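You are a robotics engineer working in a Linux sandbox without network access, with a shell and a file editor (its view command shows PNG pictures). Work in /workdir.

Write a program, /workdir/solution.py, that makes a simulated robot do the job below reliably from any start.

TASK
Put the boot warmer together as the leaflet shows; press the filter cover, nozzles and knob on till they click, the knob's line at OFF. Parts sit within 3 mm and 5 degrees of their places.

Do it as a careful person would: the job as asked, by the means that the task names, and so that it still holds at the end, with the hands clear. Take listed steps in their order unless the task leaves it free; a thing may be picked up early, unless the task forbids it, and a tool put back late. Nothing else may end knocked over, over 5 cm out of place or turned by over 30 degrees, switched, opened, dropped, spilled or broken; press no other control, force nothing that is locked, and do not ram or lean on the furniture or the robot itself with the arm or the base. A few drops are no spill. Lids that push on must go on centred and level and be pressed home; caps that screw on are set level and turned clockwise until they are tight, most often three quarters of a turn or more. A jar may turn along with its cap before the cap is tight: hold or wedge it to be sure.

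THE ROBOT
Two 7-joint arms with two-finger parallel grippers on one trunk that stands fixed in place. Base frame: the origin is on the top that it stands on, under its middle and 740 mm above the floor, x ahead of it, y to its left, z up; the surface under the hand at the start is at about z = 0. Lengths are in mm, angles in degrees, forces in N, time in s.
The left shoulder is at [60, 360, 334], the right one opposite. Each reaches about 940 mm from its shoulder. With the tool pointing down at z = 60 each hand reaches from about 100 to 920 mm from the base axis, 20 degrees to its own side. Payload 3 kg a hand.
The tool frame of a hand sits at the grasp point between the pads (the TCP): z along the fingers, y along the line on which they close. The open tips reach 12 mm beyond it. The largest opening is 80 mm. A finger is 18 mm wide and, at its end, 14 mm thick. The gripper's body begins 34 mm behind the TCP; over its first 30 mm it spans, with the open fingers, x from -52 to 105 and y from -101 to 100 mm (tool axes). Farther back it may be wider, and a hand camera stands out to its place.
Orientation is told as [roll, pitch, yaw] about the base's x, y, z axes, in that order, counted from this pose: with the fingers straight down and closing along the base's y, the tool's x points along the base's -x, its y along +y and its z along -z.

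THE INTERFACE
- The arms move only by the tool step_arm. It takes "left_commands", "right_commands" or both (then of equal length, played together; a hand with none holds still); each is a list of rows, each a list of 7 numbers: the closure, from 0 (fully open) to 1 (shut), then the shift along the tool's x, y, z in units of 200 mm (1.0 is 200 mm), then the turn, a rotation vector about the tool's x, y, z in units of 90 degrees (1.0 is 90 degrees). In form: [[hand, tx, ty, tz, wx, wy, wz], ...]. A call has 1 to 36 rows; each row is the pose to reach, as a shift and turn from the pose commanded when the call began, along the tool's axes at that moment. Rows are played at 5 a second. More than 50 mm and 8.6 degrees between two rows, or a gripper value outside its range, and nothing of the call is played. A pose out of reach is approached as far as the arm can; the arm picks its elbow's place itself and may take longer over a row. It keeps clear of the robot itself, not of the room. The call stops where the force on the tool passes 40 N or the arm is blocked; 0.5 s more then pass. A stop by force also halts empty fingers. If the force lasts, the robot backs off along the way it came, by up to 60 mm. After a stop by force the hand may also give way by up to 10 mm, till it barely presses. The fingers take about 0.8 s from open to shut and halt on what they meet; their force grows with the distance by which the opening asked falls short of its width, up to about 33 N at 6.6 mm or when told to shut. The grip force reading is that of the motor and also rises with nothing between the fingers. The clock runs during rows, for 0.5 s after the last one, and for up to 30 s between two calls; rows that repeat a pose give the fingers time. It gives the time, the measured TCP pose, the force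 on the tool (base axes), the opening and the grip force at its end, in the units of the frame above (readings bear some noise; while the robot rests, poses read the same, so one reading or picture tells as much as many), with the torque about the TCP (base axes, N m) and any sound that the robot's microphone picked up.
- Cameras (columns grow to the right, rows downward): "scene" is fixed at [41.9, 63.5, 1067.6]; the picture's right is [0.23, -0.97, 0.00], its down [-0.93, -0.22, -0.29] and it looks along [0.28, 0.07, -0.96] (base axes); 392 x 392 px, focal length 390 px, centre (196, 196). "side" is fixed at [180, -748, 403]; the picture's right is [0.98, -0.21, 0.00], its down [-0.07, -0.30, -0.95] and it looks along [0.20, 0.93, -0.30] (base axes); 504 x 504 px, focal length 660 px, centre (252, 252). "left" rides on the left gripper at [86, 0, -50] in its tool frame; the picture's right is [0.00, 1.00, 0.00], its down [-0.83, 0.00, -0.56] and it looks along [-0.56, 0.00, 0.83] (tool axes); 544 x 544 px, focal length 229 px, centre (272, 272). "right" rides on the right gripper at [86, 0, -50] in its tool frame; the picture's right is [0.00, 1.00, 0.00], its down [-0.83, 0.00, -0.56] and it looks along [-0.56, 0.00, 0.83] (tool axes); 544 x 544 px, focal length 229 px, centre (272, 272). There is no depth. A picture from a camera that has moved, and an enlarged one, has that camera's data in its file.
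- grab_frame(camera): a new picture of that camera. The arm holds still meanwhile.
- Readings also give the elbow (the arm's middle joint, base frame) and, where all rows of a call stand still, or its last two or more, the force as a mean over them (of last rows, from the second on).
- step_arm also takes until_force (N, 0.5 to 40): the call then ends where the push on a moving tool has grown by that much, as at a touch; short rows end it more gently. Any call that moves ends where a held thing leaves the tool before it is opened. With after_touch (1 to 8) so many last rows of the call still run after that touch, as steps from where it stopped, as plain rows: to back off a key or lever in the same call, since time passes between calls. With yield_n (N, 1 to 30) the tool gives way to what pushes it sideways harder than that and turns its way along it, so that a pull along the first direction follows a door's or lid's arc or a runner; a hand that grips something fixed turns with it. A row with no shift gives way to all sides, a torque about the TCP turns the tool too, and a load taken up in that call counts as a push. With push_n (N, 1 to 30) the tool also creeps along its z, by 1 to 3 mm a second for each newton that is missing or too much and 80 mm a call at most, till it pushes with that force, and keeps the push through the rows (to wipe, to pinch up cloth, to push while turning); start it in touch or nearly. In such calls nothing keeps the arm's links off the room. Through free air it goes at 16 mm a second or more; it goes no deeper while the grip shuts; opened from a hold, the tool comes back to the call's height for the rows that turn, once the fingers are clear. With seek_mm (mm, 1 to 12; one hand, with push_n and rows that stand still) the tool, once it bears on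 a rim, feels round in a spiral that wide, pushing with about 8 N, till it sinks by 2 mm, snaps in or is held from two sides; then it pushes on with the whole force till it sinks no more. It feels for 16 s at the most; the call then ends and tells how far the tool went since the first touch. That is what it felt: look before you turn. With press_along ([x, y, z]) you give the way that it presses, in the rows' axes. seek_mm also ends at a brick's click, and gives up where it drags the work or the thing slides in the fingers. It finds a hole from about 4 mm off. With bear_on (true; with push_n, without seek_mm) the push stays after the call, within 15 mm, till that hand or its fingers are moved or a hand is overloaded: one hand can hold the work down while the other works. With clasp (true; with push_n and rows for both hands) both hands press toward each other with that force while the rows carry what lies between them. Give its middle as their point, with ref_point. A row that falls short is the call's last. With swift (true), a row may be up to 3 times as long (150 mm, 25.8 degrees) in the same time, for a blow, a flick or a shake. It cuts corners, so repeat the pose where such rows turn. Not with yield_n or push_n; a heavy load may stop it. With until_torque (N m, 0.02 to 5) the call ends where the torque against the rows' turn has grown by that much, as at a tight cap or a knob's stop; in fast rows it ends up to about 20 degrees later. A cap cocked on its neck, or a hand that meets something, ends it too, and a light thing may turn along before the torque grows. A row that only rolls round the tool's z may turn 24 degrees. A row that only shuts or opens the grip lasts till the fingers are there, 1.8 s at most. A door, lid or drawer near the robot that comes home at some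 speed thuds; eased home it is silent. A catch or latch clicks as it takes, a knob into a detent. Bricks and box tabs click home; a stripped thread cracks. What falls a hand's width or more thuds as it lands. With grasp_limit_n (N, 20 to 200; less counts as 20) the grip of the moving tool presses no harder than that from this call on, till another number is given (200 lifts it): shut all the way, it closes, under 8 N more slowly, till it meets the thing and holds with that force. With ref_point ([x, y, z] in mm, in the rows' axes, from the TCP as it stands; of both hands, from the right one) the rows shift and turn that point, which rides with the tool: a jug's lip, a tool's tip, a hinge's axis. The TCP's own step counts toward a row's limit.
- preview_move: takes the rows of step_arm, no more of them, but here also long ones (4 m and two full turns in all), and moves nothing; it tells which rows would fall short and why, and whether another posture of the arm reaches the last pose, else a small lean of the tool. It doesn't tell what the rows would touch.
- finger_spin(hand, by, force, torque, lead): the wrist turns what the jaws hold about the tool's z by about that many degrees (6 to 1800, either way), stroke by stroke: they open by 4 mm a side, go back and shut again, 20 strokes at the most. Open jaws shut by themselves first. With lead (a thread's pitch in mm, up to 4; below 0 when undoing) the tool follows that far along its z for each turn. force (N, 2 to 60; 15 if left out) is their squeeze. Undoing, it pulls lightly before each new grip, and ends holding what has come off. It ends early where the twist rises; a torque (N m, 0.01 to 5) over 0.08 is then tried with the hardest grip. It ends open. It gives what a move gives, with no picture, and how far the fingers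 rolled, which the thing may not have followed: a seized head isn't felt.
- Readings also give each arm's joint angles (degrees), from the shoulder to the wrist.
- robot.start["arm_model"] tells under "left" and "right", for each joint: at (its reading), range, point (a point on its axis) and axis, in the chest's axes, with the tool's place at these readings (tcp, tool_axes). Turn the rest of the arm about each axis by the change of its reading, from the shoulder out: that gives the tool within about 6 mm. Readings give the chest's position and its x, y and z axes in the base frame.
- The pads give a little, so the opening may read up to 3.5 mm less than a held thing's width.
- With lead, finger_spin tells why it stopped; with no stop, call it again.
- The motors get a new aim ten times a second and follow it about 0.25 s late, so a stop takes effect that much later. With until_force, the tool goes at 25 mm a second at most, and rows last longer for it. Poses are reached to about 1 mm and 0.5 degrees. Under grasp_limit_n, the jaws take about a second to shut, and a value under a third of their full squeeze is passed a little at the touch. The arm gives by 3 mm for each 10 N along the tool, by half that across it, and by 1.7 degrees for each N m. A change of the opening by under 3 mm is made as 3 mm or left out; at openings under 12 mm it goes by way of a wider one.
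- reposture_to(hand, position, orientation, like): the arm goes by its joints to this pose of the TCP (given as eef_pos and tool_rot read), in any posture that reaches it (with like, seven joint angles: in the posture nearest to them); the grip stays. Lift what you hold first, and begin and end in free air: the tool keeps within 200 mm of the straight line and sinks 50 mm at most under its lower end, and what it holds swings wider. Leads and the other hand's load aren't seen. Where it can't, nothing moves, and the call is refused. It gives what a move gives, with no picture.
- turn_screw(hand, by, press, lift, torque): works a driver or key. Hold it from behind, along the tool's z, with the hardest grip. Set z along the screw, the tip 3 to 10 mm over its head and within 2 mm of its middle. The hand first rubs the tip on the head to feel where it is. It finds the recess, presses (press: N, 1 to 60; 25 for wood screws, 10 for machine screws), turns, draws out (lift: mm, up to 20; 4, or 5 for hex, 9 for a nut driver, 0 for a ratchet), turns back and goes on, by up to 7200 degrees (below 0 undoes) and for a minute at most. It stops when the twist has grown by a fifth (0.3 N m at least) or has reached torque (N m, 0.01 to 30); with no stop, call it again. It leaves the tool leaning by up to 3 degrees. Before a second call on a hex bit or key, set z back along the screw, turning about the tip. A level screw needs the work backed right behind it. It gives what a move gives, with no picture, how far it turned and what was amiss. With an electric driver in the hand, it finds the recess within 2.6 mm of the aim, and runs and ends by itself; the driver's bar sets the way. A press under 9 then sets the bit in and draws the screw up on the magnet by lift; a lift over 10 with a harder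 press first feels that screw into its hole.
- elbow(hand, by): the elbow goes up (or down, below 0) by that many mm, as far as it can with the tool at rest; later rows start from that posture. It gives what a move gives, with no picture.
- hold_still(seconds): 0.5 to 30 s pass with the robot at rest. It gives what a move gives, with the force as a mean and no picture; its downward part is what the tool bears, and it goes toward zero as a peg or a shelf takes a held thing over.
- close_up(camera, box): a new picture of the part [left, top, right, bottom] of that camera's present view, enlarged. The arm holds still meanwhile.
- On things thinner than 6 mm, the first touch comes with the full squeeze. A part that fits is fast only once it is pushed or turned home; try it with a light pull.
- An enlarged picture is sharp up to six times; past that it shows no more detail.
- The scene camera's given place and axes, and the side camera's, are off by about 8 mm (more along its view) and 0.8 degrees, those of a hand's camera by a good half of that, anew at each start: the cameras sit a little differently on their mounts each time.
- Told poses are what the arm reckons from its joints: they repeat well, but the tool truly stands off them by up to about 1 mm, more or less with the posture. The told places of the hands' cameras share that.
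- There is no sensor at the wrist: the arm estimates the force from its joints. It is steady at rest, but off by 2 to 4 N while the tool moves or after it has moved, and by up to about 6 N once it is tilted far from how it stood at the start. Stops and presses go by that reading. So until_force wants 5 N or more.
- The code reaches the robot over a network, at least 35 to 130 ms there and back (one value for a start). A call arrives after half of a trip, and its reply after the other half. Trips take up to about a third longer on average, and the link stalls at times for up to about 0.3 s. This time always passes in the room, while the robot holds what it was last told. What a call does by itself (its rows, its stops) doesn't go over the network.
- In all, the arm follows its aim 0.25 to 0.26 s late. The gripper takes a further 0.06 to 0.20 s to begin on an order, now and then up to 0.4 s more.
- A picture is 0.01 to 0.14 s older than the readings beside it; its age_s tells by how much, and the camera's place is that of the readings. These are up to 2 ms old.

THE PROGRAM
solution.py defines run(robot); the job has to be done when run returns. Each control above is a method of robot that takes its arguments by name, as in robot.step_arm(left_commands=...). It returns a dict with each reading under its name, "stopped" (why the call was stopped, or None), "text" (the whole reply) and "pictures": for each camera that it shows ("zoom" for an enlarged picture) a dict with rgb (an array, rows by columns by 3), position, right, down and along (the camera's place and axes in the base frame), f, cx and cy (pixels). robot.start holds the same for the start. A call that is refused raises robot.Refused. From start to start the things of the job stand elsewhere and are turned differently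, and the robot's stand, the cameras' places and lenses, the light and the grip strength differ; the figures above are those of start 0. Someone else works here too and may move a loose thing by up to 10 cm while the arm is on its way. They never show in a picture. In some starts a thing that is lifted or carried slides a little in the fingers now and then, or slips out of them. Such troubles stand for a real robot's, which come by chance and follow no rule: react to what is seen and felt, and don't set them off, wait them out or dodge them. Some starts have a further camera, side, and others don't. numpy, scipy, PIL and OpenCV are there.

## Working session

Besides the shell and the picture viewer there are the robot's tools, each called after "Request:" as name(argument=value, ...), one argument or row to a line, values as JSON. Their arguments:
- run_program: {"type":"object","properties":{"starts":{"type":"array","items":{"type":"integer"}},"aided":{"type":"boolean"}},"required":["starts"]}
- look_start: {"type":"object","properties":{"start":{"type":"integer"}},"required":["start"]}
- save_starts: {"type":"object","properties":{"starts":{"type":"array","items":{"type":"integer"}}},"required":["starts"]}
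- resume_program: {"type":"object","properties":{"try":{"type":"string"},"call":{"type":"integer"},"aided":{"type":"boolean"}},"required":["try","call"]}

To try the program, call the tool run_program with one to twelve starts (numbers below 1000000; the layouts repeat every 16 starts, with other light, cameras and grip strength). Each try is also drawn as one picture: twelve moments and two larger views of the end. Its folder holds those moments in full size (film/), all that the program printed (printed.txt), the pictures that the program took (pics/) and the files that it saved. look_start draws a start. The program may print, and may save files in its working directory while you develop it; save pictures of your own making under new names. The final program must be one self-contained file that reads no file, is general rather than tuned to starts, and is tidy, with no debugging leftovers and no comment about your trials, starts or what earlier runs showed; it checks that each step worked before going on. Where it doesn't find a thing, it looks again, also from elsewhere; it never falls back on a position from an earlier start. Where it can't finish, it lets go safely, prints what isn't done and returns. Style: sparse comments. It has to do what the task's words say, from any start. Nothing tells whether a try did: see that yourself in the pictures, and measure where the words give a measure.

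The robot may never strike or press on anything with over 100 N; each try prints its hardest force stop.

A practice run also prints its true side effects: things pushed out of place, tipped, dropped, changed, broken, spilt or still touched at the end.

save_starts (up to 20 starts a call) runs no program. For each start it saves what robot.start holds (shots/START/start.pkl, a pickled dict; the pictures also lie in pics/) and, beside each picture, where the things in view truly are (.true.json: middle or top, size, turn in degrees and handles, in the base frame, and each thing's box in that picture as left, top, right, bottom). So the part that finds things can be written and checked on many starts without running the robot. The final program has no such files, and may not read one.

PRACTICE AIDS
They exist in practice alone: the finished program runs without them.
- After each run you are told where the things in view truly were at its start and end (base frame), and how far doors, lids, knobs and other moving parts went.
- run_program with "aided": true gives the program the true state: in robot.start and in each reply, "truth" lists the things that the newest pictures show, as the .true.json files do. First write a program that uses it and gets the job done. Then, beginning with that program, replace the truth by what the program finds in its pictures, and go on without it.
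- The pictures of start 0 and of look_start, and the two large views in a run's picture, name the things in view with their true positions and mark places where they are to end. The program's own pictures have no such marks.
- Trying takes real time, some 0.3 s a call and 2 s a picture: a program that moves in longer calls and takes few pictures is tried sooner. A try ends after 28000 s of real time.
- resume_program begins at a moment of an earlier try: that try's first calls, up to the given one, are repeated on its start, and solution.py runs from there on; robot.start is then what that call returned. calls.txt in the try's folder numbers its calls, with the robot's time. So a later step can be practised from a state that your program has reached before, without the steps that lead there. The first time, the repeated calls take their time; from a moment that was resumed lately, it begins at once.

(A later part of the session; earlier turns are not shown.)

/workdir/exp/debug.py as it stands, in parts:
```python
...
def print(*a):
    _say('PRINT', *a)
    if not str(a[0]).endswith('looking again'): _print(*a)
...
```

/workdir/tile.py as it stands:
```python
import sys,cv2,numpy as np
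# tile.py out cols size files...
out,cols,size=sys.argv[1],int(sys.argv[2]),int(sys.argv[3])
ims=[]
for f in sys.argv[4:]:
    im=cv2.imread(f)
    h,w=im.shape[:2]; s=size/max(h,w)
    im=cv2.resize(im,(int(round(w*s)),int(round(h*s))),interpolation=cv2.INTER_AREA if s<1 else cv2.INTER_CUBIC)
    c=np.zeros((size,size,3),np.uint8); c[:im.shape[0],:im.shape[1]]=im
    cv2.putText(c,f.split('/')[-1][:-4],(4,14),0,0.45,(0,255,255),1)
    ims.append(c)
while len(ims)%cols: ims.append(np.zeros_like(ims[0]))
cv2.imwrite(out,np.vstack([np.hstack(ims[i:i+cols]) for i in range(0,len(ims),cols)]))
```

Request:
run_program(
  starts=[2,3,4,7,17,21,25,26],
)

```text
start 2: the program ran to its end; ended at 673 s after 485 calls; force stops 0; side effects: none; picture: runs/029_start2/film.png
truly, at the start (base frame, mm): warmer base middle [360.0, 215.0, 43.0], turned -90.0 degrees; long tube middle [478.0, 468.0, 80.0], turned -31.0 degrees; long tube middle [277.0, 420.0, 80.0], turned -14.0 degrees; short tube middle [479.0, 279.0, 50.0], turned -77.0 degrees; short tube middle [184.0, 357.0, 50.0], turned 84.0 degrees; charcoal cartridge middle [208.0, 452.0, 21.0], turned 48.0 degrees; charcoal cartridge middle [547.0, 499.0, 21.0], turned -6.0 degrees; air filter middle [88.0, 101.0, 12.0], turned -6.0 degrees; nozzle middle [293.0, -6.0, 21.0], turned -153.0 degrees; nozzle middle [339.0, -107.0, 21.0], turned -94.0 degrees; nozzle middle [475.0, -31.0, 21.0], turned 148.0 degrees; nozzle middle [504.0, -130.0, 21.0], turned -45.0 degrees; filter cover middle [164.0, 224.0, 14.0], turned -177.0 degrees; timer knob middle [242.0, -81.0, 10.0], turned 125.0 degrees; leaflet middle [624.0, 208.0, 133.0], turned -90.0 degrees; peg board middle [378.0, 480.0,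 18.0], turned -90.0 degrees
truly, at the end (base frame, mm): warmer base middle [359.0, 215.0, 43.0], turned -90.0 degrees; long tube middle [400.0, 350.0, 142.0], turned -62.0 degrees; long tube middle [400.0, 260.0, 142.0], turned 16.0 degrees; short tube middle [400.0, 170.0, 112.0], turned -107.0 degrees; short tube middle [399.0, 80.0, 112.0], turned 70.0 degrees; charcoal cartridge middle [318.0, 143.0, 83.0], turned -90.0 degrees; charcoal cartridge middle [317.0, 287.0, 83.0], turned -90.0 degrees; air filter middle [317.0, 215.0, 74.0], turned 16.0 degrees; nozzle middle [400.0, 350.0, 229.0], turned -63.0 degrees; nozzle middle [399.0, 80.0, 169.0], turned -79.0 degrees; nozzle middle [400.0, 260.0, 229.0], turned 143.0 degrees; nozzle middle [400.0, 170.0, 169.0], turned -45.0 degrees; filter cover middle [318.0, 215.0, 76.0], turned 152.0 degrees; timer knob middle [317.0, 83.0, 73.0], turned -91.0 degrees

start 3: the program ran to its end; ended at 938 s after 657 calls; force stops 0; side effects: none; picture: runs/029_start3/film.png
truly, at the start (base frame, mm): warmer base middle [328.0, 132.0, 43.0], turned -91.0 degrees; long tube middle [181.0, 377.0, 80.0], turned 56.0 degrees; long tube middle [254.0, 335.0, 80.0], turned -124.0 degrees; short tube middle [342.0, 489.0, 50.0], turned 127.0 degrees; short tube middle [132.0, 211.0, 50.0], turned 145.0 degrees; charcoal cartridge middle [164.0, 452.0, 21.0], turned 43.0 degrees; charcoal cartridge middle [456.0, 255.0, 21.0], turned -136.0 degrees; air filter middle [157.0, 114.0, 12.0], turned -87.0 degrees; nozzle middle [363.0, -141.0, 21.0], turned -65.0 degrees; nozzle middle [217.0, -211.0, 21.0], turned -65.0 degrees; nozzle middle [476.0, -140.0, 21.0], turned 162.0 degrees;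 nozzle middle [375.0, -246.0, 21.0], turned -169.0 degrees; filter cover middle [164.0, -28.0, 14.0], turned 155.0 degrees; timer knob middle [290.0, -90.0, 10.0], turned 82.0 degrees; peg board middle [378.0, 380.0, 18.0], turned -90.0 degrees; leaflet middle [617.0, 115.0, 133.0], turned -90.0 degrees
truly, at the end (base frame, mm): warmer base middle [328.0, 132.0, 43.0], turned -91.0 degrees; long tube middle [369.0, 176.0, 142.0], turned 2.0 degrees; long tube middle [370.0, 266.0, 142.0], turned -125.0 degrees; short tube middle [368.0, 87.0, 112.0], turned 21.0 degrees; short tube middle [367.0, -4.0, 112.0], turned 100.0 degrees; charcoal cartridge middle [286.0, 60.0, 83.0], turned -91.0 degrees; charcoal cartridge middle [288.0, 204.0, 83.0], turned 89.0 degrees; air filter middle [287.0, 132.0, 74.0], turned -65.0 degrees; nozzle middle [368.0, 87.0, 169.0], turned -66.0 degrees; nozzle middle [369.0, 176.0, 229.0], turned -21.0 degrees; nozzle middle [367.0, -4.0, 169.0], turned 177.0 degrees; nozzle middle [370.0, 266.0, 229.0], turned -139.0 degrees; filter cover middle [286.0, 132.0, 76.0], turned 169.0 degrees; timer knob middle [285.0, 0.0, 73.0], turned -97.0 degrees

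start 4: the program ran to its end; ended at 1095 s after 669 calls; force stops 0; side effects: none; picture: runs/029_start4/film.png
truly, at the start (base frame, mm): warmer base middle [371.0, 233.0, 43.0], turned -91.0 degrees; long tube middle [167.0, 440.0, 80.0], turned 10.0 degrees; long tube middle [352.0, 582.0, 80.0], turned 124.0 degrees; short tube middle [244.0, 377.0, 50.0], turned -100.0 degrees; short tube middle [240.0, 439.0, 50.0], turned -67.0 degrees; charcoal cartridge middle [530.0, 552.0, 21.0], turned -110.0 degrees; charcoal cartridge middle [254.0, 516.0, 21.0], turned -158.0 degrees; air filter middle [183.0, 247.0, 12.0], turned 27.0 degrees; nozzle middle [324.0, 0.0, 21.0], turned 81.0 degrees; nozzle middle [297.0, -110.0, 21.0], turned 78.0 degrees; nozzle middle [407.0, 5.0, 21.0], turned 36.0 degrees; nozzle middle [496.0, -109.0, 21.0], turned -96.0 degrees; filter cover middle [167.0, 159.0, 14.0], turned 17.0 degrees; timer knob middle [150.0, 65.0, 10.0], turned 161.0 degrees; leaflet middle [584.0, 273.0, 133.0], turned -87.0 degrees
truly, at the end (base frame, mm): warmer base middle [371.0, 233.0, 43.0], turned -91.0 degrees; long tube middle [149.0, 424.0, 80.0], turned 17.0 degrees; long tube middle [413.0, 367.0, 142.0], turned 108.0 degrees; short tube middle [244.0, 377.0, 50.0], turned -100.0 degrees; short tube middle [240.0, 439.0, 50.0], turned -67.0 degrees; charcoal cartridge middle [331.0, 306.0, 83.0], turned 90.0 degrees; charcoal cartridge middle [329.0, 162.0, 83.0], turned 89.0 degrees; air filter middle [330.0, 234.0, 74.0], turned 14.0 degrees; nozzle middle [324.0, 0.0, 21.0], turned 81.0 degrees; nozzle middle [297.0, -110.0, 21.0], turned 78.0 degrees; nozzle middle [407.0, 5.0, 21.0], turned 36.0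 degrees; nozzle middle [496.0, -109.0, 21.0], turned -96.0 degrees; filter cover middle [330.0, 234.0, 76.0], turned 1.0 degrees; timer knob middle [328.0, 102.0, 73.0], turned -89.0 degrees
stopped: no long tube can be found and reached
not fitted: long tube, short tube, short tube, nozzle, nozzle, nozzle, nozzle

start 7: the program ran to its end; ended at 759 s after 526 calls; force stops 0; side effects: none; picture: runs/029_start7/film.png
truly, at the start (base frame, mm): warmer base middle [359.0, 115.0, 43.0], turned -90.0 degrees; long tube middle [325.0, 379.0, 32.0], turned -93.0 degrees; long tube middle [481.0, 47.0, 80.0], turned 112.0 degrees; short tube middle [155.0, 254.0, 50.0], turned 163.0 degrees; short tube middle [503.0, 448.0, 50.0], turned 48.0 degrees; charcoal cartridge middle [251.0, 422.0, 21.0], turned 68.0 degrees; charcoal cartridge middle [481.0, 205.0, 21.0], turned 110.0 degrees; air filter middle [206.0, 148.0, 12.0], turned -108.0 degrees; nozzle middle [278.0, -92.0, 21.0], turned -99.0 degrees; nozzle middle [152.0, -147.0, 21.0], turned -163.0 degrees; nozzle middle [466.0, -98.0, 21.0], turned -20.0 degrees; nozzle middle [352.0, -188.0, 21.0], turned -170.0 degrees; filter cover middle [144.0, 12.0, 14.0], turned -115.0 degrees; timer knob middle [68.0, 57.0, 10.0], turned 73.0 degrees; leaflet middle [621.0, 125.0, 133.0], turned -90.0 degrees; peg board middle [378.0, 380.0, 18.0], turned -90.0 degrees
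truly, at the end (base frame, mm): warmer base middle [377.0, 103.0, 43.0], turned -85.0 degrees; long tube middle [413.0, 151.0, 142.0], turned 99.0 degrees; long tube middle [405.0, 241.0, 142.0], turned 144.0 degrees; short tube middle [429.0, -28.0, 112.0], turned -177.0 degrees; short tube middle [421.0, 62.0, 112.0], turned 23.0 degrees; charcoal cartridge middle [342.0, 28.0, 83.0], turned -85.0 degrees; charcoal cartridge middle [329.0, 172.0, 83.0], turned 95.0 degrees; air filter middle [336.0, 99.0, 74.0], turned -94.0 degrees; nozzle middle [413.0, 151.0, 229.0], turned -33.0 degrees; nozzle middle [421.0, 62.0, 169.0], turned -143.0 degrees; nozzle middle [405.0, 241.0, 229.0], turned 74.0 degrees; nozzle middle [429.0, -28.0, 169.0], turned -165.0 degrees; filter cover middle [335.0, 100.0, 76.0], turned -80.0 degrees; timer knob middle [347.0, -32.0, 73.0], turned -87.0 degrees

start 17: the program ran to its end; ended at 861 s after 596 calls; force stops 0; side effects: none; picture: runs/029_start17/film.png
truly, at the start (base frame, mm): warmer base middle [360.0, 115.0, 43.0], turned -90.0 degrees; long tube middle [272.0, 324.0, 80.0], turned -13.0 degrees; long tube middle [481.0, 304.0, 80.0], turned 168.0 degrees; short tube middle [379.0, 412.0, 66.0], turned -72.0 degrees; short tube middle [205.0, 487.0, 50.0], turned -143.0 degrees; charcoal cartridge middle [198.0, 390.0, 21.0], turned 131.0 degrees; charcoal cartridge middle [183.0, 137.0, 21.0], turned 87.0 degrees; air filter middle [118.0, -72.0, 12.0], turned 73.0 degrees; nozzle middle [325.0, -112.0, 21.0], turned -95.0 degrees; nozzle middle [376.0, -192.0, 21.0], turned 12.0 degrees; nozzle middle [455.0, -124.0, 21.0], turned 165.0 degrees; nozzle middle [489.0, -208.0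, 21.0], turned -115.0 degrees; filter cover middle [225.0, -58.0, 14.0], turned -85.0 degrees; timer knob middle [247.0, -145.0, 10.0], turned -57.0 degrees; leaflet middle [625.0, 110.0, 133.0], turned -90.0 degrees; peg board middle [378.0, 387.0, 18.0], turned -88.0 degrees
truly, at the end (base frame, mm): warmer base middle [360.0, 115.0, 43.0], turned -90.0 degrees; long tube middle [400.0, 160.0, 142.0], turned -72.0 degrees; long tube middle [400.0, 250.0, 142.0], turned 168.0 degrees; short tube middle [400.0, 71.0, 112.0], turned -117.0 degrees; short tube middle [401.0, -20.0, 112.0], turned -158.0 degrees; charcoal cartridge middle [318.0, 43.0, 83.0], turned -90.0 degrees; charcoal cartridge middle [318.0, 186.0, 83.0], turned 90.0 degrees; air filter middle [318.0, 114.0, 74.0], turned 145.0 degrees; nozzle middle [400.0, 250.0, 229.0], turned -37.0 degrees; nozzle middle [400.0, 70.0, 169.0], turned 55.0 degrees; nozzle middle [400.0, 160.0, 229.0], turned 165.0 degrees; nozzle middle [401.0, -20.0, 169.0], turned -145.0 degrees; filter cover middle [318.0, 115.0, 76.0], turned 21.0 degrees; timer knob middle [318.0, -17.0, 73.0], turned -90.0 degrees

start 21: the program ran to its end; ended at 811 s after 516 calls; force stops 0; side effects: none; picture: runs/029_start21/film.png
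truly, at the start (base frame, mm): warmer base middle [363.0, 231.0, 43.0], turned -92.0 degrees; long tube middle [209.0, 497.0, 80.0], turned 28.0 degrees; long tube middle [178.0, 373.0, 80.0], turned 12.0 degrees; short tube middle [481.0, 566.0, 50.0], turned -176.0 degrees; short tube middle [273.0, 434.0, 50.0], turned 2.0 degrees; charcoal cartridge middle [483.0, 369.0, 21.0], turned 112.0 degrees; charcoal cartridge middle [272.0, 536.0, 21.0], turned 16.0 degrees; air filter middle [186.0, 305.0, 12.0], turned 95.0 degrees; nozzle middle [271.0, 11.0, 21.0], turned 176.0 degrees; nozzle middle [244.0, -97.0, 21.0], turned -112.0 degrees; nozzle middle [370.0, -49.0, 21.0], turned -51.0 degrees; nozzle middle [461.0, -63.0, 21.0], turned 44.0 degrees; filter cover middle [151.0, 157.0, 14.0], turned -126.0 degrees; timer knob middle [218.0, 81.0, 10.0], turned -111.0 degrees; leaflet middle [618.0, -515.0, 133.0], turned -90.0 degrees; large gear middle [408.0, -297.0, 23.0], turned -76.0 degrees
truly, at the end (base frame, mm): warmer base middle [393.0, 210.0, 43.0], turned -98.0 degrees; long tube middle [452.0, 338.0, 142.0], turned -25.0 degrees; long tube middle [439.0, 249.0, 142.0], turned -40.0 degrees; short tube middle [427.0, 160.0, 112.0], turned 161.0 degrees; short tube middle [414.0, 71.0, 112.0], turned -66.0 degrees; charcoal cartridge middle [362.0, 287.0, 83.0], turned 82.0 degrees; charcoal cartridge middle [342.0, 144.0, 83.0], turned -98.0 degrees; air filter middle [351.0, 216.0, 74.0], turned -154.0 degrees; nozzle middle [452.0, 338.0, 229.0], turned -87.0 degrees; nozzle middle [439.0, 249.0, 229.0], turned -75.0 degrees; nozzle middle [427.0, 160.0, 169.0], turned -89.0 degrees; nozzle middle [414.0, 71.0, 169.0], turned 82.0 degrees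; filter cover middle [352.0, 216.0, 76.0], turned -150.0 degrees; timer knob middle [333.0, 85.0, 73.0], turned -100.0 degrees

start 25: the program ran to its end; ended at 1006 s after 675 calls; force stops 1, the hardest at 40 N; side effects: none; picture: runs/029_start25/film.png
truly, at the start (base frame, mm): warmer base middle [360.0, 315.0, 43.0], turned -90.0 degrees; long tube middle [475.0, 510.0, 80.0], turned -103.0 degrees; long tube middle [188.0, 483.0, 80.0], turned 74.0 degrees; short tube middle [156.0, 591.0, 50.0], turned 18.0 degrees; short tube middle [225.0, 541.0, 16.0], turned 89.0 degrees; charcoal cartridge middle [597.0, 628.0, 21.0], turned 167.0 degrees; charcoal cartridge middle [489.0, 675.0, 21.0], turned -24.0 degrees; air filter middle [217.0, 393.0, 12.0], turned -170.0 degrees; nozzle middle [367.0, 86.0, 21.0], turned -14.0 degrees; nozzle middle [416.0, -23.0, 21.0], turned -176.0 degrees; nozzle middle [459.0, 98.0, 21.0], turned -124.0 degrees; nozzle middle [531.0, 66.0, 21.0], turned -168.0 degrees; filter cover middle [184.0, 258.0, 14.0], turned -123.0 degrees; timer knob middle [157.0, 140.0, 10.0], turned -108.0 degrees; leaflet middle [619.0, 339.0, 133.0], turned -89.0 degrees; small gear middle [358.0, -123.0, 10.0], turned -79.0 degrees
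truly, at the end (base frame, mm): warmer base middle [396.0, 308.0, 43.0], turned -100.0 degrees; long tube middle [459.0, 435.0, 142.0], turned -113.0 degrees; long tube middle [444.0, 346.0, 142.0], turned 4.0 degrees; short tube middle [429.0, 258.0, 112.0], turned -82.0 degrees; short tube middle [225.0, 541.0, 16.0], turned 89.0 degrees; charcoal cartridge middle [343.0, 245.0, 83.0], turned 81.0 degrees; charcoal cartridge middle [367.0, 386.0, 83.0], turned 80.0 degrees; air filter middle [356.0, 315.0, 74.0], turned -161.0 degrees; nozzle middle [367.0, 86.0, 21.0], turned -14.0 degrees; nozzle middle [416.0, -23.0, 21.0], turned -176.0 degrees; nozzle middle [459.0, 98.0, 21.0], turned -124.0 degrees; nozzle middle [531.0, 66.0, 21.0], turned -168.0 degrees; filter cover middle [355.0, 315.0, 76.0], turned -177.0 degrees; timer knob middle [333.0, 185.0, 73.0], turned -99.0 degrees
stopped: no short tube can be found and reached
not fitted: short tube, nozzle, nozzle, nozzle, nozzle

start 26: the program ran to its end; ended at 367 s after 249 calls; force stops 5, the hardest at 40 N; side effects: bd filter is still touched; picture: runs/029_start26/film.png
truly, at the start (base frame, mm): warmer base middle [359.0, 315.0, 43.0], turned -90.0 degrees; long tube middle [125.0, 469.0, 80.0], turned 172.0 degrees; long tube middle [162.0, 541.0, 80.0], turned -1.0 degrees; short tube middle [478.0, 373.0, 50.0], turned -28.0 degrees; short tube middle [206.0, 617.0, 50.0], turned 170.0 degrees; charcoal cartridge middle [181.0, 478.0, 21.0], turned -155.0 degrees; charcoal cartridge middle [120.0, 228.0, 21.0], turned 101.0 degrees; air filter middle [207.0, 335.0, 12.0], turned -46.0 degrees; nozzle middle [382.0, 83.0, 21.0], turned 113.0 degrees; nozzle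 middle [350.0, -22.0, 21.0], turned -51.0 degrees; nozzle middle [455.0, 89.0, 21.0], turned 85.0 degrees; nozzle middle [471.0, 16.0, 21.0], turned -153.0 degrees; filter cover middle [214.0, 171.0, 14.0], turned -130.0 degrees; timer knob middle [186.0, 72.0, 10.0], turned 157.0 degrees; leaflet middle [620.0, 325.0, 133.0], turned -89.0 degrees; small gear middle [358.0, -123.0, 10.0], turned -79.0 degrees
truly, at the end (base frame, mm): warmer base middle [403.0, 307.0, 43.0], turned -99.0 degrees; long tube middle [125.0, 469.0, 80.0], turned 172.0 degrees; long tube middle [162.0, 541.0, 80.0], turned -1.0 degrees; short tube middle [580.0, 660.0, 50.0], turned -13.0 degrees; short tube middle [206.0, 617.0, 50.0], turned 170.0 degrees; charcoal cartridge middle [181.0, 478.0, 21.0], turned -155.0 degrees; charcoal cartridge middle [120.0, 228.0, 21.0], turned 101.0 degrees; air filter middle [203.0, 339.0, 47.0], turned -54.0 degrees; nozzle middle [382.0, 83.0, 21.0], turned 113.0 degrees; nozzle middle [350.0, -22.0, 21.0], turned -51.0 degrees; nozzle middle [455.0, 89.0, 21.0], turned 85.0 degrees; nozzle middle [471.0, 16.0, 21.0], turned -153.0 degrees; filter cover middle [214.0, 171.0, 14.0], turned -130.0 degrees; timer knob middle [186.0, 72.0, 10.0], turned 157.0 degrees; peg board middle [378.0, 580.0, 18.0], turned -90.0 degrees; leaflet middle [620.0, 325.0, 133.0], turned -89.0 degrees
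stopped: the right hand did not arrive: it fell short
not fitted: air filter, filter cover, charcoal cartridge, charcoal cartridge, timer knob, long tube, long tube, short tube, short tube, nozzle, nozzle, nozzle, nozzle
the hands are not clear: the right hand did not arrive: it fell short
```

```bash
cd /workdir; for s in 2 3 4 7 17 21 25 26; do echo "--- $s"; grep -E "TROUBLE|STOP|thud" runs/029_start$s/debug.txt | cut -c1-200 | head -12; done
```

```text
--- 2
  #230 t321.7 step l {'push_n': 10, 'seek_mm': 3} [317.3  83.6  87.7] F [-0.9 -0.6 -0.9] gap 27.8 35.9 STOP stopped in row 9 (left hand): it sank and bears again, or is held from two sides; the comman
--- 3
TROUBLE #203 the timer knob seems to have been moved
TROUBLE #377 the long tube does not go home
  #476 t713.9 step l {'push_n': 10, 'seek_mm': 3} [371.9 173.3 206.4] F [-0.3  1.7  2.5] gap 30.8 27.3 STOP stopped in row 9 (left hand): it sank and bears again, or is held from two sides; the comman
--- 4
  #241 t350.7 step r {'push_n': 10, 'seek_mm': 3} [326.5 101.9  80.2] F [ 0.2 -1.6 -0.9] gap 28.6 31.3 STOP stopped in row 9 (right hand): it sank and bears again, or is held from two sides; the comma
TROUBLE #329 the long tube does not go home
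TROUBLE #446 the long tube does not go home
TROUBLE #505 no long tube can be found and reached
TROUBLE #558 no long tube can be found and reached
TROUBLE #611 no long tube can be found and reached
TROUBLE #664 no long tube can be found and reached
--- 7
  #237 t330.9 step r {'push_n': 10, 'seek_mm': 3} [317.2 -17.8  81.6] F [2.1 1.8 2.8] gap 28.8 42.1 STOP stopped in row 9 (right hand): it sank and bears again, or is held from two sides; the commande
  #517 t740.9 step r {'push_n': 10, 'seek_mm': 3} [405.8 245.1 238.3] F [2.1 0.6 1.2] gap 42.8 41.9 STOP stopped in row 9 (right hand): it sank and bears again, or is held from two sides; the commande
--- 17
  #84 t129.6 step l {'push_n': 10, 'seek_mm': 3} [317.3 113.3  89.8] F [0.2 0.2 0.7] gap 24.1 16.5 STOP stopped in row 9 (left hand): it sank and bears again, or is held from two sides; the commanded 
TROUBLE #307 the long tube does not go home
--- 21
  #330 t515.2 step l {'push_n': 10, 'seek_mm': 3} [442.7 244.2 204.8] F [-4.1 -0.4  4.3] gap 31.0 33.9 STOP stopped in row 9 (left hand): it sank and bears again, or is held from two sides; the comman
--- 25
  #160 t232.3 step r {'push_n': 29} [355.3 313.8  87.2] F [ 2.6 -1.2  1.1] gap 58.0 34.4 STOP stopped in row 7 (right hand): the force on the tool passed its limit at 40 N (the readings are from after
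  #225 t327.6 step l {'push_n': 10, 'seek_mm': 3} [341.2 244.9  97.5] F [-1.3 -1.9  1.4] gap 39.6 35.4 STOP stopped in row 9 (left hand): it sank and bears again, or is held from two sides; the comman
TROUBLE #345 no short tube can be found and reached
TROUBLE #411 no short tube can be found and reached
TROUBLE #476 no short tube can be found and reached
TROUBLE #541 no short tube can be found and reached
TROUBLE #606 no short tube can be found and reached
TROUBLE #672 no short tube can be found and reached
--- 26
  #118 t177.5 step l {'until_force': 38} [407.6 357.8  75.8] F [ 0.3  4.5 -1.1] gap 41.9 41.9 STOP stopped in row 4 (left hand): the force on the tool passed its limit at 40 N (the readings are from a
  #130 t194.9 step l {'until_force': 38} [413.  356.9  77.3] F [0.4 3.9 1.7] gap 41.9 42.1 STOP stopped in row 5 (left hand): the force on the tool passed its limit at 40 N (the readings are from afte
  #142 t212.4 step l {'until_force': 38} [417.7 356.1  76.4] F [-0.2  2.6 -0.7] gap 41.9 41.7 STOP stopped in row 5 (left hand): the force on the tool passed its limit at 40 N (the readings are from a
  #154 t230.6 step l {'until_force': 38} [429.5 355.4  75.4] F [-1.2  1.7 -1.9] gap 41.9 41.9 STOP stopped in row 7 (left hand): the force on the tool passed its limit at 40 N (the readings are from a
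  #166 t248.7 step l {'until_force': 38} [440.9 353.   77.3] F [-0.4  2.7 -2.2] gap 41.9 41.9 STOP stopped in row 7 (left hand): the force on the tool passed its limit at 40 N (the readings are from a
  #208 t314.9 step r {'push_n': 10, 'seek_mm': 3} [363.3 307.8  94.6] F [-1.3  0.5  1. ] gap 23.7 17.8 STOP stopped in row 9 (right hand): it sank and bears again, or is held from two sides; the comma
  #221 t330.4 step r {'push_n': 10, 'seek_mm': 3} [361.7 308.6  95. ] F [-0.3  0.1  2.8] gap 23.7 17.9 STOP stopped in row 9 (right hand): it sank and bears again, or is held from two sides; the comma
  #233 t348.2 step r {'push_n': 10, 'seek_mm': 3} [361.3 307.   95.2] F [ 0.8  0.9 -0.3] gap 23.7 17.9 STOP stopped in row 9 (right hand): it sank and bears again, or is held from two sides; the comma
TROUBLE #236 the air filter does not go home
TROUBLE #239 the right hand did not arrive: it fell short
TROUBLE #241 the right hand did not arrive: it fell short
TROUBLE #243 the right hand did not arrive: it fell short
```

```bash
cd /workdir && for s in 3 4 21; do echo "--- $s"; grep -E "knob" runs/029_start$s/debug.txt | cut -c1-160; done
```

```text
--- 3
    @59 settle timer knob -> [291.  -90.4   0. ] by [0.3 0.1 0. ] [0. 0. 0.] [0.57, 70.0]
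    @59 knob_line timer knob -> [291.  -90.4   0. ] by [0. 0. 0.] [ 0.   0.  82.2] 1.0
  confirm timer knob [291.  -90.4  10. ] 1.78 True
STOCK #59 base(327,132,43) leaf(593,115,132) boar(379,380,8) nozz(363,-141,21) nozz(375,-246,21) nozz(477,-140,21) nozz(217,-211,21) filt(157,114,12) cart(456,2
    @90 settle timer knob -> [291.5 -90.1   0. ] by [0.6 0.3 0. ] [0. 0. 0.] [1.0, 39.0]
== #194 timer knob timer knob [291.  -90.4  10. ] FIT left tilt 0 z 23 cost 13 4 s
    @203 settle timer knob -> [294. -88.   0.] by [3.  2.3 0. ] [0. 0. 0.] [0.16, 70.0]
TROUBLE #203 the timer knob seems to have been moved
PRINT the timer knob seems to have been moved; looking again
    @260 settle timer knob -> [ 300.  -180.3    0. ] by [-0.  -0.1  0. ] [0. 0. 0.] [0.56, 70.0]
    @260 knob_line timer knob -> [ 300.  -180.3    0. ] by [0. 0. 0.] [ 0.   0.  84.4] 1.0
  confirm timer knob [ 300.  -180.3   10. ] 1.78 True
STOCK #260 base(327,132,43) leaf(593,116,132) boar(379,380,8) nozz(363,-141,21) nozz(476,-140,21) nozz(375,-246,21) nozz(217,-211,21) knob(300,-180,10) long(255
== #260 timer knob timer knob [ 300.  -180.3   10. ] FIT left tilt 0 z 23 cost 10 5 s
    @270 settle timer knob -> [ 298.9 -178.1    0. ] by [-1.1  2.3  0. ] [0. 0. 0.] [1.0, 70.0]
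    @271 settle timer knob -> [ 299.  -177.7    0. ] by [-1.   2.6  0. ] [0. 0. 0.] [1.0, 70.0]
    @271 knob_line timer knob -> [ 299.  -177.7    0. ] by [0. 0. 0.] [ 0.  0. -0.] 1.0
    @276 settle_held timer knob -> [ 297.7 -177.5   55.7] by [-0.5  0.1  1. ] [-0.  0.  0.] 1.0
    @276 knob_line timer knob -> [ 297.7 -177.5   55.7] by [0. 0. 0.] [-0.  -0.  -0.7] 1.0
    @283 settle_held timer knob -> [286.2  -0.4  94.2] by [-0.2  0.3 -0.5] [0.1 0.  0. ] 1.0
    @283 knob_line timer knob -> [286.2  -0.4  94.2] by [0. 0. 0.] [-0.  -0.   0.4] 1.0
    @287 settle_held timer knob -> [284.6  -0.8  82.6] by [-0.3 -0.4  0.1] [ 0.  0. -0.] 1.0
    @287 knob_line timer knob -> [284.6  -0.8  82.6] by [0. 0. 0.] [-0.  -0.  -0.5] 1.0
--- 4
    @70 settle timer knob -> [149.7  64.7   0. ] by [0.5 0.8 0. ] [0. 0. 0.] [0.73, 70.0]
    @70 knob_line timer knob -> [149.7  64.7   0. ] by [0. 0. 0.] [  0.    0.  161.5] 1.0
  confirm timer knob [149.7  64.7  10. ] 1.82 True
STOCK #70 base(369,232,43) leaf(559,271,132) boar(377,479,8) nozz(323,-1,21) nozz(406,4,21) nozz(495,-111,21) nozz(296,-112,21) filt(182,245,12) cart(529,551,21
    @79 settle timer knob -> [150.7  60.8   0. ] by [ 1.  -3.9  0. ] [0. 0. 0.] [1.0, 3.0]
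    @106 settle timer knob -> [150.3  62.    0. ] by [ 0.6 -2.7  0. ] [0. 0. 0.] [0.96, 70.0]
== #209 timer knob timer knob [149.7  64.7  10. ] FIT right tilt 0 z 17 cost 9 5 s
    @218 settle timer knob -> [151.4  63.7   0. ] by [ 1.7 -1.1  0. ] [0. 0. 0.] [0.94, 70.0]
    @219 settle timer knob -> [151.6  63.8   0. ] by [ 1.9 -1.   0. ] [0. 0. 0.] [1.0, 70.0]
    @219 knob_line timer knob -> [151.6  63.8   0. ] by [0. 0. 0.] [ 0.   0.  -0.9] 1.0
    @224 settle_held timer knob -> [151.9  62.7  55.4] by [ 0.7 -1.1  0.5] [-0.  0.  0.] 1.0
    @224 knob_line timer knob -> [151.9  62.7  55.4] by [0. 0. 0.] [ 0.   0.  -0.8] 1.0
    @233 settle_held timer knob -> [328.3 101.2  94.1] by [ 0.2 -0.6  0. ] [ 0.  0. -0.] 1.0
    @233 knob_line timer knob -> [328.3 101.2  94.1] by [0. 0. 0.] [-0.  -0.  -0.1] 1.0
    @237 settle_held timer knob -> [326.9 103.1  82.6] by [ 0.3 -0.1 -0.2] [ 0.  0. -0.] 1.0
    @237 knob_line timer knob -> [326.9 103.1  82.6] by [0. 0. 0.] [-0.  -0.  -0.3] 1.0
--- 21
    @68 settle timer knob -> [217.1  81.3   0. ] by [-0.1  0.3  0. ] [0. 0. 0.] [0.71, 70.0]
    @68 knob_line timer knob -> [217.1  81.3   0. ] by [0. 0. 0.] [  -0.    -0.  -110.6] 1.0
  confirm timer knob [217.1  81.3  10. ] 1.69 True
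STOCK #68 base(361,231,43) leaf(595,229,132) boar(377,480,8) nozz(270,11,21) nozz(243,-98,21) nozz(460,-63,21) nozz(369,-49,21) filt(185,305,12) cart(482,369,21
    @156 settle timer knob -> [218.3  80.5   0. ] by [ 1.1 -0.8  0. ] [0. 0. 0.] [0.87, 70.0]
== #235 timer knob timer knob [217.1  81.3  10. ] FIT right tilt 0 z 23 cost 8 4 s
    @245 settle timer knob -> [216.1  80.1   0. ] by [-1.  -1.2  0. ] [0. 0. 0.] [0.77, 70.0]
    @246 settle timer knob -> [215.9  80.4   0. ] by [-1.3 -0.9  0. ] [0. 0. 0.] [0.97, 70.0]
    @246 knob_line timer knob -> [215.9  80.4   0. ] by [0. 0. 0.] [0.  0.  0.1] 1.0
    @251 settle_held timer knob -> [216.1  80.5  54.9] by [ 0.1  0.8 -0. ] [-0.  0. -0.] 1.0
    @251 knob_line timer knob -> [216.1  80.5  54.9] by [0. 0. 0.] [0.  0.  1.8] 1.0
    @255 settle_held timer knob -> [332.8  85.3  94.1] by [ 0.  -0.2  0.3] [-0.  0. -0.] 1.0
    @255 knob_line timer knob -> [332.8  85.3  94.1] by [0. 0. 0.] [-0.  -0.   3.9] 1.0
    @259 settle_held timer knob -> [332.4  84.6  83.2] by [-0.4  0.1  0.1] [-0.  0.  0.] 1.0
    @259 knob_line timer knob -> [332.4  84.6  83.2] by [0. 0. 0.] [-0.   0.  -3.9] 1.0
```

```bash
cd /workdir && grep -A14 "@283 knob_line" runs/029_start3/debug.txt | cut -c1-200; grep -A12 "@237 knob_line" runs/029_start4/debug.txt | cut -c1-200; ls runs/029_start3/v287* ; python3 tile.py /tmp/a.png 3 440 runs/029_start3/v287_knob_line_knob.jpg runs/029_start21/v255_knob_line_knob.jpg runs/029_start3/v287_settle_base_base.jpg
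```

```text
    @283 knob_line timer knob -> [286.2  -0.4  94.2] by [0. 0. 0.] [-0.  -0.   0.4] 1.0
    @284 settle_base warmer base -> [326.8 131.1   0. ] by [-0.3 -0.5  0. ] [0. 0. 0.] [0.78, 260.0]
  #285 t382.3 step l  [284.6  -0.6 104.5] F [1.2 0.9 0.6] gap 28.8 28.2   
    @287 settle_held timer knob -> [284.6  -0.8  82.6] by [-0.3 -0.4  0.1] [ 0.  0. -0.] 1.0
    @287 knob_line timer knob -> [284.6  -0.8  82.6] by [0. 0. 0.] [-0.  -0.  -0.5] 1.0
    @287 settle_base warmer base -> [326.7 130.9   0.5] by [-0.1 -0.2  0.5] [ 0.   0.  -0.1] [0.84, 246.0]
  #288 t384.1 step l  [285.1  -0.3 100.7] F [0.1 0.2 1.2] gap 28.8 27.9   
  #289 t386.1 step l {'until_force': 8} [284.9  -1.1  86.3] F [0.5 1.6 1.6] gap 28.8 27.9 touch  
  #290 t388.5 step l {'push_n': 29} [284.7  -2.4  80.3] F [-5.1  4.7 29.7] gap 28.8 28.2  HEARD snap 
  #291 t390.3 step l  [284.3  -2.2  80.2] F [0.9 1.  0.7] gap 43.6 0.1   
  #292 t391.4 step l  [285.2  -1.1 100. ] F [ 0.5  0.9 -0.9] gap 43.6 0.1   
== #292 long tube long tube [254.8 335.1  80. ] FIT right tilt 0 z 144 cost 3 7 s
  #296 t406.1 step r  [ 136.3 -360.4  863.9] F [-0.1  1.4  0. ] gap 46.4 0.1   
  #300 t412.3 step r  [255.2 334.7 198.7] F [-1.2  1.7  0. ] gap 46.4 0.0   
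    @301 settle_base warmer base -> [328.4 131.4   0. ] by [1.6 0.3 0. ] [0.  0.  0.4] [0.74, 87.0]
    @237 knob_line timer knob -> [326.9 103.1  82.6] by [0. 0. 0.] [-0.  -0.  -0.3] 1.0
    @237 settle_base warmer base -> [368.9 234.4  -0.2] by [-0.   0.1 -0.2] [ 0.  0. -0.] [0.85, 132.0]
  #238 t341.2 step r  [325.7 103.   94.5] F [-1.1  0.5 -0.2] gap 28.6 31.2   
  #239 t342.4 step r  [325.4 103.2  91.9] F [-1.1  0.3 -0.6] gap 28.6 31.2   
  #240 t343.7 step r {'until_force': 8} [325.  102.8  88.1] F [-0.6 -1.7 -0.6] gap 28.6 31.2 touch  
  #241 t350.7 step r {'push_n': 10, 'seek_mm': 3} [326.5 101.9  80.2] F [ 0.2 -1.6 -0.9] gap 28.6 31.3 STOP stopped in row 9 (right hand): it sank and bears again, or is held from two sides; the comma
  #242 t353.1 step r {'push_n': 29} [326.4 102.4  74.6] F [ -6.5 -11.9  26.9] gap 28.7 31.2  HEARD snap 
  #243 t355.1 step r  [326.2 102.3  74.5] F [-1.3 -0.9 -1. ] gap 43.7 0.0   
  #244 t356.4 step r  [326.1 102.2  95.2] F [-1.8  0.1 -3.1] gap 43.7 0.0   
== #244 long tube long tube [ 139.6 -120.1   80. ] FIT left tilt 0 z 144 cost 2 8 s
  #250 t374.7 step l  [118.2 310.9 864. ] F [-1.6 -1.8 -1.3] gap 46.3 0.1   
  #254 t380.4 step l  [ 139.2 -119.7  199.2] F [ 1.3  0.3 -0.7] gap 46.3 0.1   
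    @255 settle long tube -> [ 139.5 -119.9    0. ] by [-0.1  0.3  0. ] [0. 0. 0.] [0.68, 274.0]
runs/029_start3/v287_knob_line_knob.jpg
runs/029_start3/v287_knob_line_knob.pkl
runs/029_start3/v287_settle_base_base.jpg
runs/029_start3/v287_settle_base_base.pkl
runs/029_start3/v287_settle_held_knob.jpg
runs/029_start3/v287_settle_held_knob.pkl
```

View /tmp/a.png

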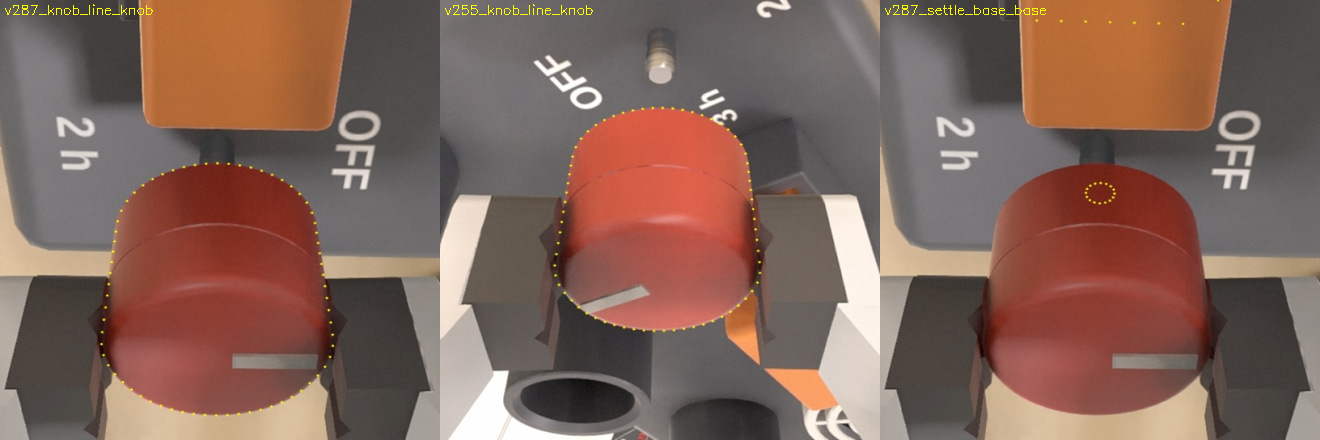

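```bash
cd /workdir && sed -n '289,293p' runs/029_start3/calls.txt | cut -c1-200; cat > solution.py <<'E'
import numpy as np
from PIL import Image
def run(robot):
    def show(tag, r):
        print(tag, r['left_eef_pos'], r['left_tool_rot'], r['left_ft_force'], r['left_torque'], r['left_finger_gap'], r.get('heard'), r['stopped'])
    def pic(n):
        Image.fromarray(robot.close_up(camera='left', box=[172, 180, 372, 380])['pictures']['zoom']['rgb']).save(f'k{n}.png')
    pic(0)
    for i in range(3):
        r = robot.step_arm(left_commands=[[1, 0, 0, 0, 0, 0, -k / 90] for k in (1, 2, 3, 4, 4, 4)])
        show('turn', r)
    pic(1)
    r = robot.step_arm(left_commands=[[0.45, 0, 0, 0, 0, 0, 0]] * 3); show('open', r)
    pic(2)
E
```

```text
289 386.1 s step_arm
290 388.5 s step_arm
291 390.3 s step_arm
292 391.4 s step_arm
293 401.0 s reposture_to
```

Request:
resume_program(
  try="029_start3",
  call=290,
)

```text
start 3: the program ran to its end; ended at 396 s after 7 calls; force stops 0; side effects: none; picture: runs/030_start3/film.png
truly, at the start (base frame, mm): warmer base middle [328.0, 132.0, 43.0], turned -91.0 degrees; long tube middle [181.0, 377.0, 80.0], turned 56.0 degrees; long tube middle [254.0, 335.0, 80.0], turned -124.0 degrees; short tube middle [342.0, 489.0, 50.0], turned 127.0 degrees; short tube middle [132.0, 211.0, 50.0], turned 145.0 degrees; charcoal cartridge middle [164.0, 452.0, 21.0], turned 43.0 degrees; charcoal cartridge middle [456.0, 255.0, 21.0], turned -136.0 degrees; air filter middle [157.0, 114.0, 12.0], turned -87.0 degrees; nozzle middle [363.0, -141.0, 21.0], turned -65.0 degrees; nozzle middle [217.0, -211.0, 21.0], turned -65.0 degrees; nozzle middle [476.0, -140.0, 21.0], turned 162.0 degrees; nozzle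 middle [375.0, -246.0, 21.0], turned -169.0 degrees; filter cover middle [164.0, -28.0, 14.0], turned 155.0 degrees; timer knob middle [290.0, -90.0, 10.0], turned 82.0 degrees; peg board middle [378.0, 380.0, 18.0], turned -90.0 degrees; leaflet middle [617.0, 115.0, 133.0], turned -90.0 degrees
truly, at the end (base frame, mm): warmer base middle [328.0, 132.0, 43.0], turned -91.0 degrees; long tube middle [181.0, 377.0, 80.0], turned 56.0 degrees; long tube middle [254.0, 335.0, 80.0], turned -124.0 degrees; short tube middle [600.0, 441.0, 50.0], turned 21.0 degrees; short tube middle [132.0, 211.0, 50.0], turned 145.0 degrees; charcoal cartridge middle [286.0, 60.0, 83.0], turned -90.0 degrees; charcoal cartridge middle [288.0, 204.0, 83.0], turned 89.0 degrees; air filter middle [287.0, 132.0, 74.0], turned -65.0 degrees; nozzle middle [363.0, -141.0, 21.0], turned -65.0 degrees; nozzle middle [217.0, -211.0, 21.0], turned -65.0 degrees; nozzle middle [476.0, -140.0, 21.0], turned 162.0 degrees; nozzle middle [375.0, -246.0, 21.0], turned -169.0 degrees; filter cover middle [287.0, 132.0, 76.0], turned 169.0 degrees; timer knob middle [285.0, 0.0, 73.0], turned -97.0 degrees; small gear middle [273.0, -323.0, 10.0], turned -90.0 degrees; small gear middle [358.0, -323.0, 10.0], turned -79.0 degrees
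turn [285.1, -2.2, 80.1] [0.0, -0.4, -86.3] [-5.6, 4.7, 30.6] [0.0, 0.16, -0.29] 28.8 None None
turn [285.0, -2.2, 77.9] [0.0, -0.2, -82.0] [-3.2, 3.1, 23.6] [-0.04, 0.23, -0.1] 28.8 None None
turn [285.3, -2.1, 76.9] [0.1, -0.1, -78.1] [-3.3, 0.7, 20.0] [-0.05, 0.12, -0.31] 28.8 None None
open [285.2, -2.1, 76.8] [0.1, -0.2, -78.2] [0.5, 0.7, 0.7] [-0.08, 0.05, -0.06] 43.6 None None
```

```bash
cd /workdir && python3 tile.py /tmp/a.png 3 400 runs/030_start3/k0.png runs/030_start3/k1.png runs/030_start3/k2.png; for s in 2 7 17 21 25; do grep -A7 "knob_line" runs/029_start$s/debug.txt | grep -E "^  #" | tail -5 | cut -c1-130 | grep -E "push_n|until"; done
```

```text
  #229 t316.1 step l {'until_force': 8} [318.9  83.8  95.7] F [ 0.1  1.6 -1.6] gap 27.8 35.8 touch  
  #230 t321.7 step l {'push_n': 10, 'seek_mm': 3} [317.3  83.6  87.7] F [-0.9 -0.6 -0.9] gap 27.8 35.9 STOP stopped in row 9 (left
  #231 t324.0 step l {'push_n': 29} [317.5  83.2  86.4] F [-6.7  7.5 28.8] gap 27.6 35.6  HEARD snap 
  #236 t327.0 step r {'until_force': 8} [318.2 -15.1  90.9] F [1.7 0.6 0.6] gap 28.8 42.0 touch  
  #237 t330.9 step r {'push_n': 10, 'seek_mm': 3} [317.2 -17.8  81.6] F [2.1 1.8 2.8] gap 28.8 42.1 STOP stopped in row 9 (right h
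  #238 t333.3 step r {'push_n': 29} [317.  -17.9  80.4] F [-4.1 -6.4 29.3] gap 28.8 42.6  HEARD snap 
  #256 t389.1 step l {'until_force': 8} [317.9 -16.   86.8] F [-0.9 -0.8 -0.4] gap 28.4 32.1 touch  
  #257 t391.6 step l {'push_n': 29} [317.8 -17.   80.5] F [-9.6  6.1 29.9] gap 28.4 32.5  HEARD snap 
  #261 t394.4 step r {'until_force': 8} [333.   84.3  87.4] F [-0.7 -1.2  2.7] gap 28.7 33.8 touch  
  #262 t396.9 step r {'push_n': 29} [334.1  85.5  80.3] F [-3.4 -8.4 28.3] gap 29.0 33.4  HEARD snap 
  #257 t368.3 step r {'until_force': 8} [333.2 185.2  88.8] F [1.3 0.8 0.5] gap 28.8 35.3 touch  
  #258 t370.7 step r {'push_n': 29} [333.2 187.4  80.6] F [-6.4 -8.8 29.5] gap 29.0 35.3  HEARD snap 
```

View /tmp/a.png

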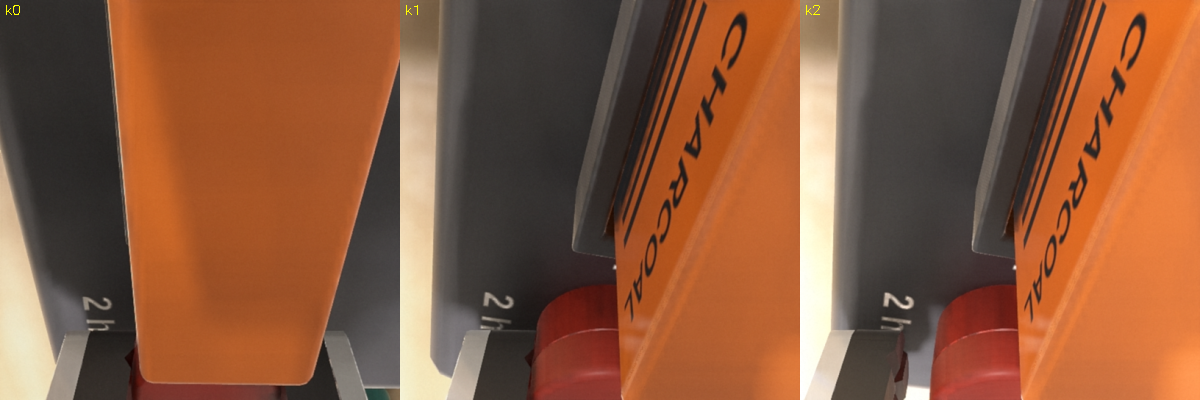

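```bash
cd /workdir && grep "TROUBLE #307" -B34 runs/029_start17/debug.txt | cut -c1-150; grep "TROUBLE #329" -B11 runs/029_start4/debug.txt | cut -c1-150
```

```text
  #274 t415.7 step l  [400.4 251.1 249.9] F [-0.8 -0.1 -0.8] gap 31.0 32.0   
    @275 settle_held long tube -> [399.5 250.4 106.1] by [-0.3  0.3  0. ] [ 0.1  0.  -0. ] 0.68
    @276 settle_base warmer base -> [358. 115.   0.] by [ 0.5 -0.6  0. ] [0.  0.  0.3] [0.63, 243.0]
  #277 t417.7 step l  [400.7 252.7 238.6] F [-0.6 -0.2 -1.3] gap 31.0 32.3   
    @279 settle_held long tube -> [400.1 250.8  94.9] by [-0.2 -0.2  0.2] [-0. -0. -0.] 0.69
    @279 settle_base warmer base -> [357.  113.2  -3. ] by [-1.  -1.8 -3. ] [ 0.  0. -0.] [0.68, 428.0]
  #280 t419.8 step l  [399.6 249.5 230.6] F [ 0.  -0.1 -1.6] gap 31.0 32.0   
  #281 t422.6 step l {'until_force': 8} [400.  249.7 205.8] F [-1.1  2.   0.9] gap 31.0 32.3 touch  
  #282 t425.0 step l {'push_n': 15} [400.2 249.2 205.8] F [-2.7  2.9 14.4] gap 31.0 32.1   
    @283 settle_held long tube -> [399.5 249.1  62. ] by [ 0.4  1.6 -0.1] [ 0.5  0.  -0. ] 0.84
  #284 t427.1 step l  [399.3 249.8 241. ] F [ 0.   0.  -1.7] gap 31.0 31.8   
  #285 t428.4 step l  [400.8 250.4 249.8] F [-1.3 -1.  -2.4] gap 31.0 31.7   
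    @286 settle_held long tube -> [399.9 250.2 106.1] by [-0.2  0.3  0.1] [ 0.3  0.  -0. ] 0.76
    @287 settle_base warmer base -> [357.4 113.8   0. ] by [-0.6 -1.2  0. ] [0.  0.  0.1] [0.58, 250.0]
  #288 t430.4 step l  [399.7 250.7 238.2] F [-1.9  1.1 -1.8] gap 31.0 31.7   
    @290 settle_held long tube -> [398.6 249.1  94.6] by [0.3 0.1 0. ] [-0. -0.  0.] 0.77
    @290 settle_base warmer base -> [357.3 113.2  -3. ] by [-0.2 -0.7 -3. ] [ 0.   0.  -0.1] [0.66, 435.0]
  #291 t432.6 step l  [399.  249.1 231.1] F [-0.4 -0.8 -0.4] gap 31.0 31.6   
  #292 t435.7 step l {'until_force': 8} [399.8 250.1 205.8] F [-1.   0.5  1.3] gap 31.0 32.2 touch  
  #293 t438.1 step l {'push_n': 15} [400.5 249.6 206. ] F [-3.4  1.6 15.2] gap 31.0 31.9   
    @294 settle_held long tube -> [399.3 248.9  61.9] by [-0.4  0.2 -0.5] [ 0.2  0.  -0. ] 0.84
  #295 t440.2 step l  [399.2 250.4 240.7] F [-1.9  0.4 -0.8] gap 31.0 31.9   
  #296 t441.4 step l  [400.1 250.1 250.1] F [ 0.3  0.  -1.3] gap 31.0 32.1   
    @297 settle_held long tube -> [399.  249.7 106.4] by [0.1 0.8 0.4] [ 0.2  0.  -0. ] 0.76
    @298 settle_base warmer base -> [357.3 113.8   0. ] by [-0.1  0.   0. ] [ 0.   0.  -0.2] [0.61, 260.0]
  #299 t443.5 step l  [400.2 250.1 239.3] F [-1.1  0.1 -2.1] gap 31.0 31.7   
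    @301 settle_held long tube -> [400.1 248.8  95.5] by [ 0.2  0.1 -0.1] [-0.  0. -0.] 0.75
    @301 settle_base warmer base -> [357.3 113.   -3.4] by [-0.  -0.9 -3.4] [0. 0. 0.] [0.67, 446.0]
  #302 t445.7 step l  [398.8 249.4 230.3] F [ 0.   1.1 -0.9] gap 31.0 32.5   
  #303 t447.0 step l  [400.4 249.1 228. ] F [-0.3 -0.8 -1.3] gap 31.0 31.9   
  #304 t449.6 step l {'until_force': 8} [400.2 249.4 205.7] F [-0.5  1.9  0.1] gap 31.0 32.1 touch  
  #305 t452.1 step l {'push_n': 15} [400.6 248.7 205.8] F [-3.1  3.  15. ] gap 31.0 31.8   
    @306 settle_held long tube -> [399.3 248.9  62.1] by [-0.1  0.5  0.1] [ 0.2 -0.  -0. ] 0.84
  #307 t454.2 step l  [399.2 249.6 239.9] F [-1.5  0.  -2.4] gap 31.0 31.5   
TROUBLE #307 the long tube does not go home
    @319 settle_held long tube -> [412.6 278.3 106.2] by [ 0.1 -0.1 -0.2] [ 0.1  0.  -0. ] 0.84
    @320 settle_base warmer base -> [370.1 234.3   0. ] by [ 0.2 -0.2  0. ] [0. 0. 0.] [0.7, 347.0]
  #321 t489.9 step l  [412.7 278.4 236.5] F [-0.6  0.6  0.7] gap 30.9 31.1   
    @323 settle_held long tube -> [412.3 279.8  94.9] by [-0.  -0.3  0.3] [-0. -0.  0.] 0.75
    @323 settle_base warmer base -> [370.  234.    0.2] by [-0.2 -0.3  0.2] [ 0.   0.  -0.1] [0.75, 413.0]
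  #324 t492.0 step l  [412.  277.2 231.9] F [-0.7  0.9  1. ] gap 30.9 31.0   
  #325 t493.2 step l  [412.6 278.2 230.1] F [-0.5  0.4  1.2] gap 30.9 31.2   
  #326 t494.4 step l {'until_force': 8} [412.8 277.7 227.8] F [-0.1  0.1  3.5] gap 30.9 30.9 touch  
  #327 t511.6 step l {'push_n': 10, 'seek_mm': 3} [414.9 278.4 227.8] F [-3.4  1.2  7. ] gap 30.9 30.9   [1.8, 1.0, 0.0]
    @328 settle_held long tube -> [414.2 280.4  85.9] by [ 0.1  0.5 -0.3] [-0. -0.  0.] 0.86
  #329 t513.2 step l  [415.5 278.3 246. ] F [ 0.2  0.4 -2.4] gap 30.9 31.1   
TROUBLE #329 the long tube does not go home
```

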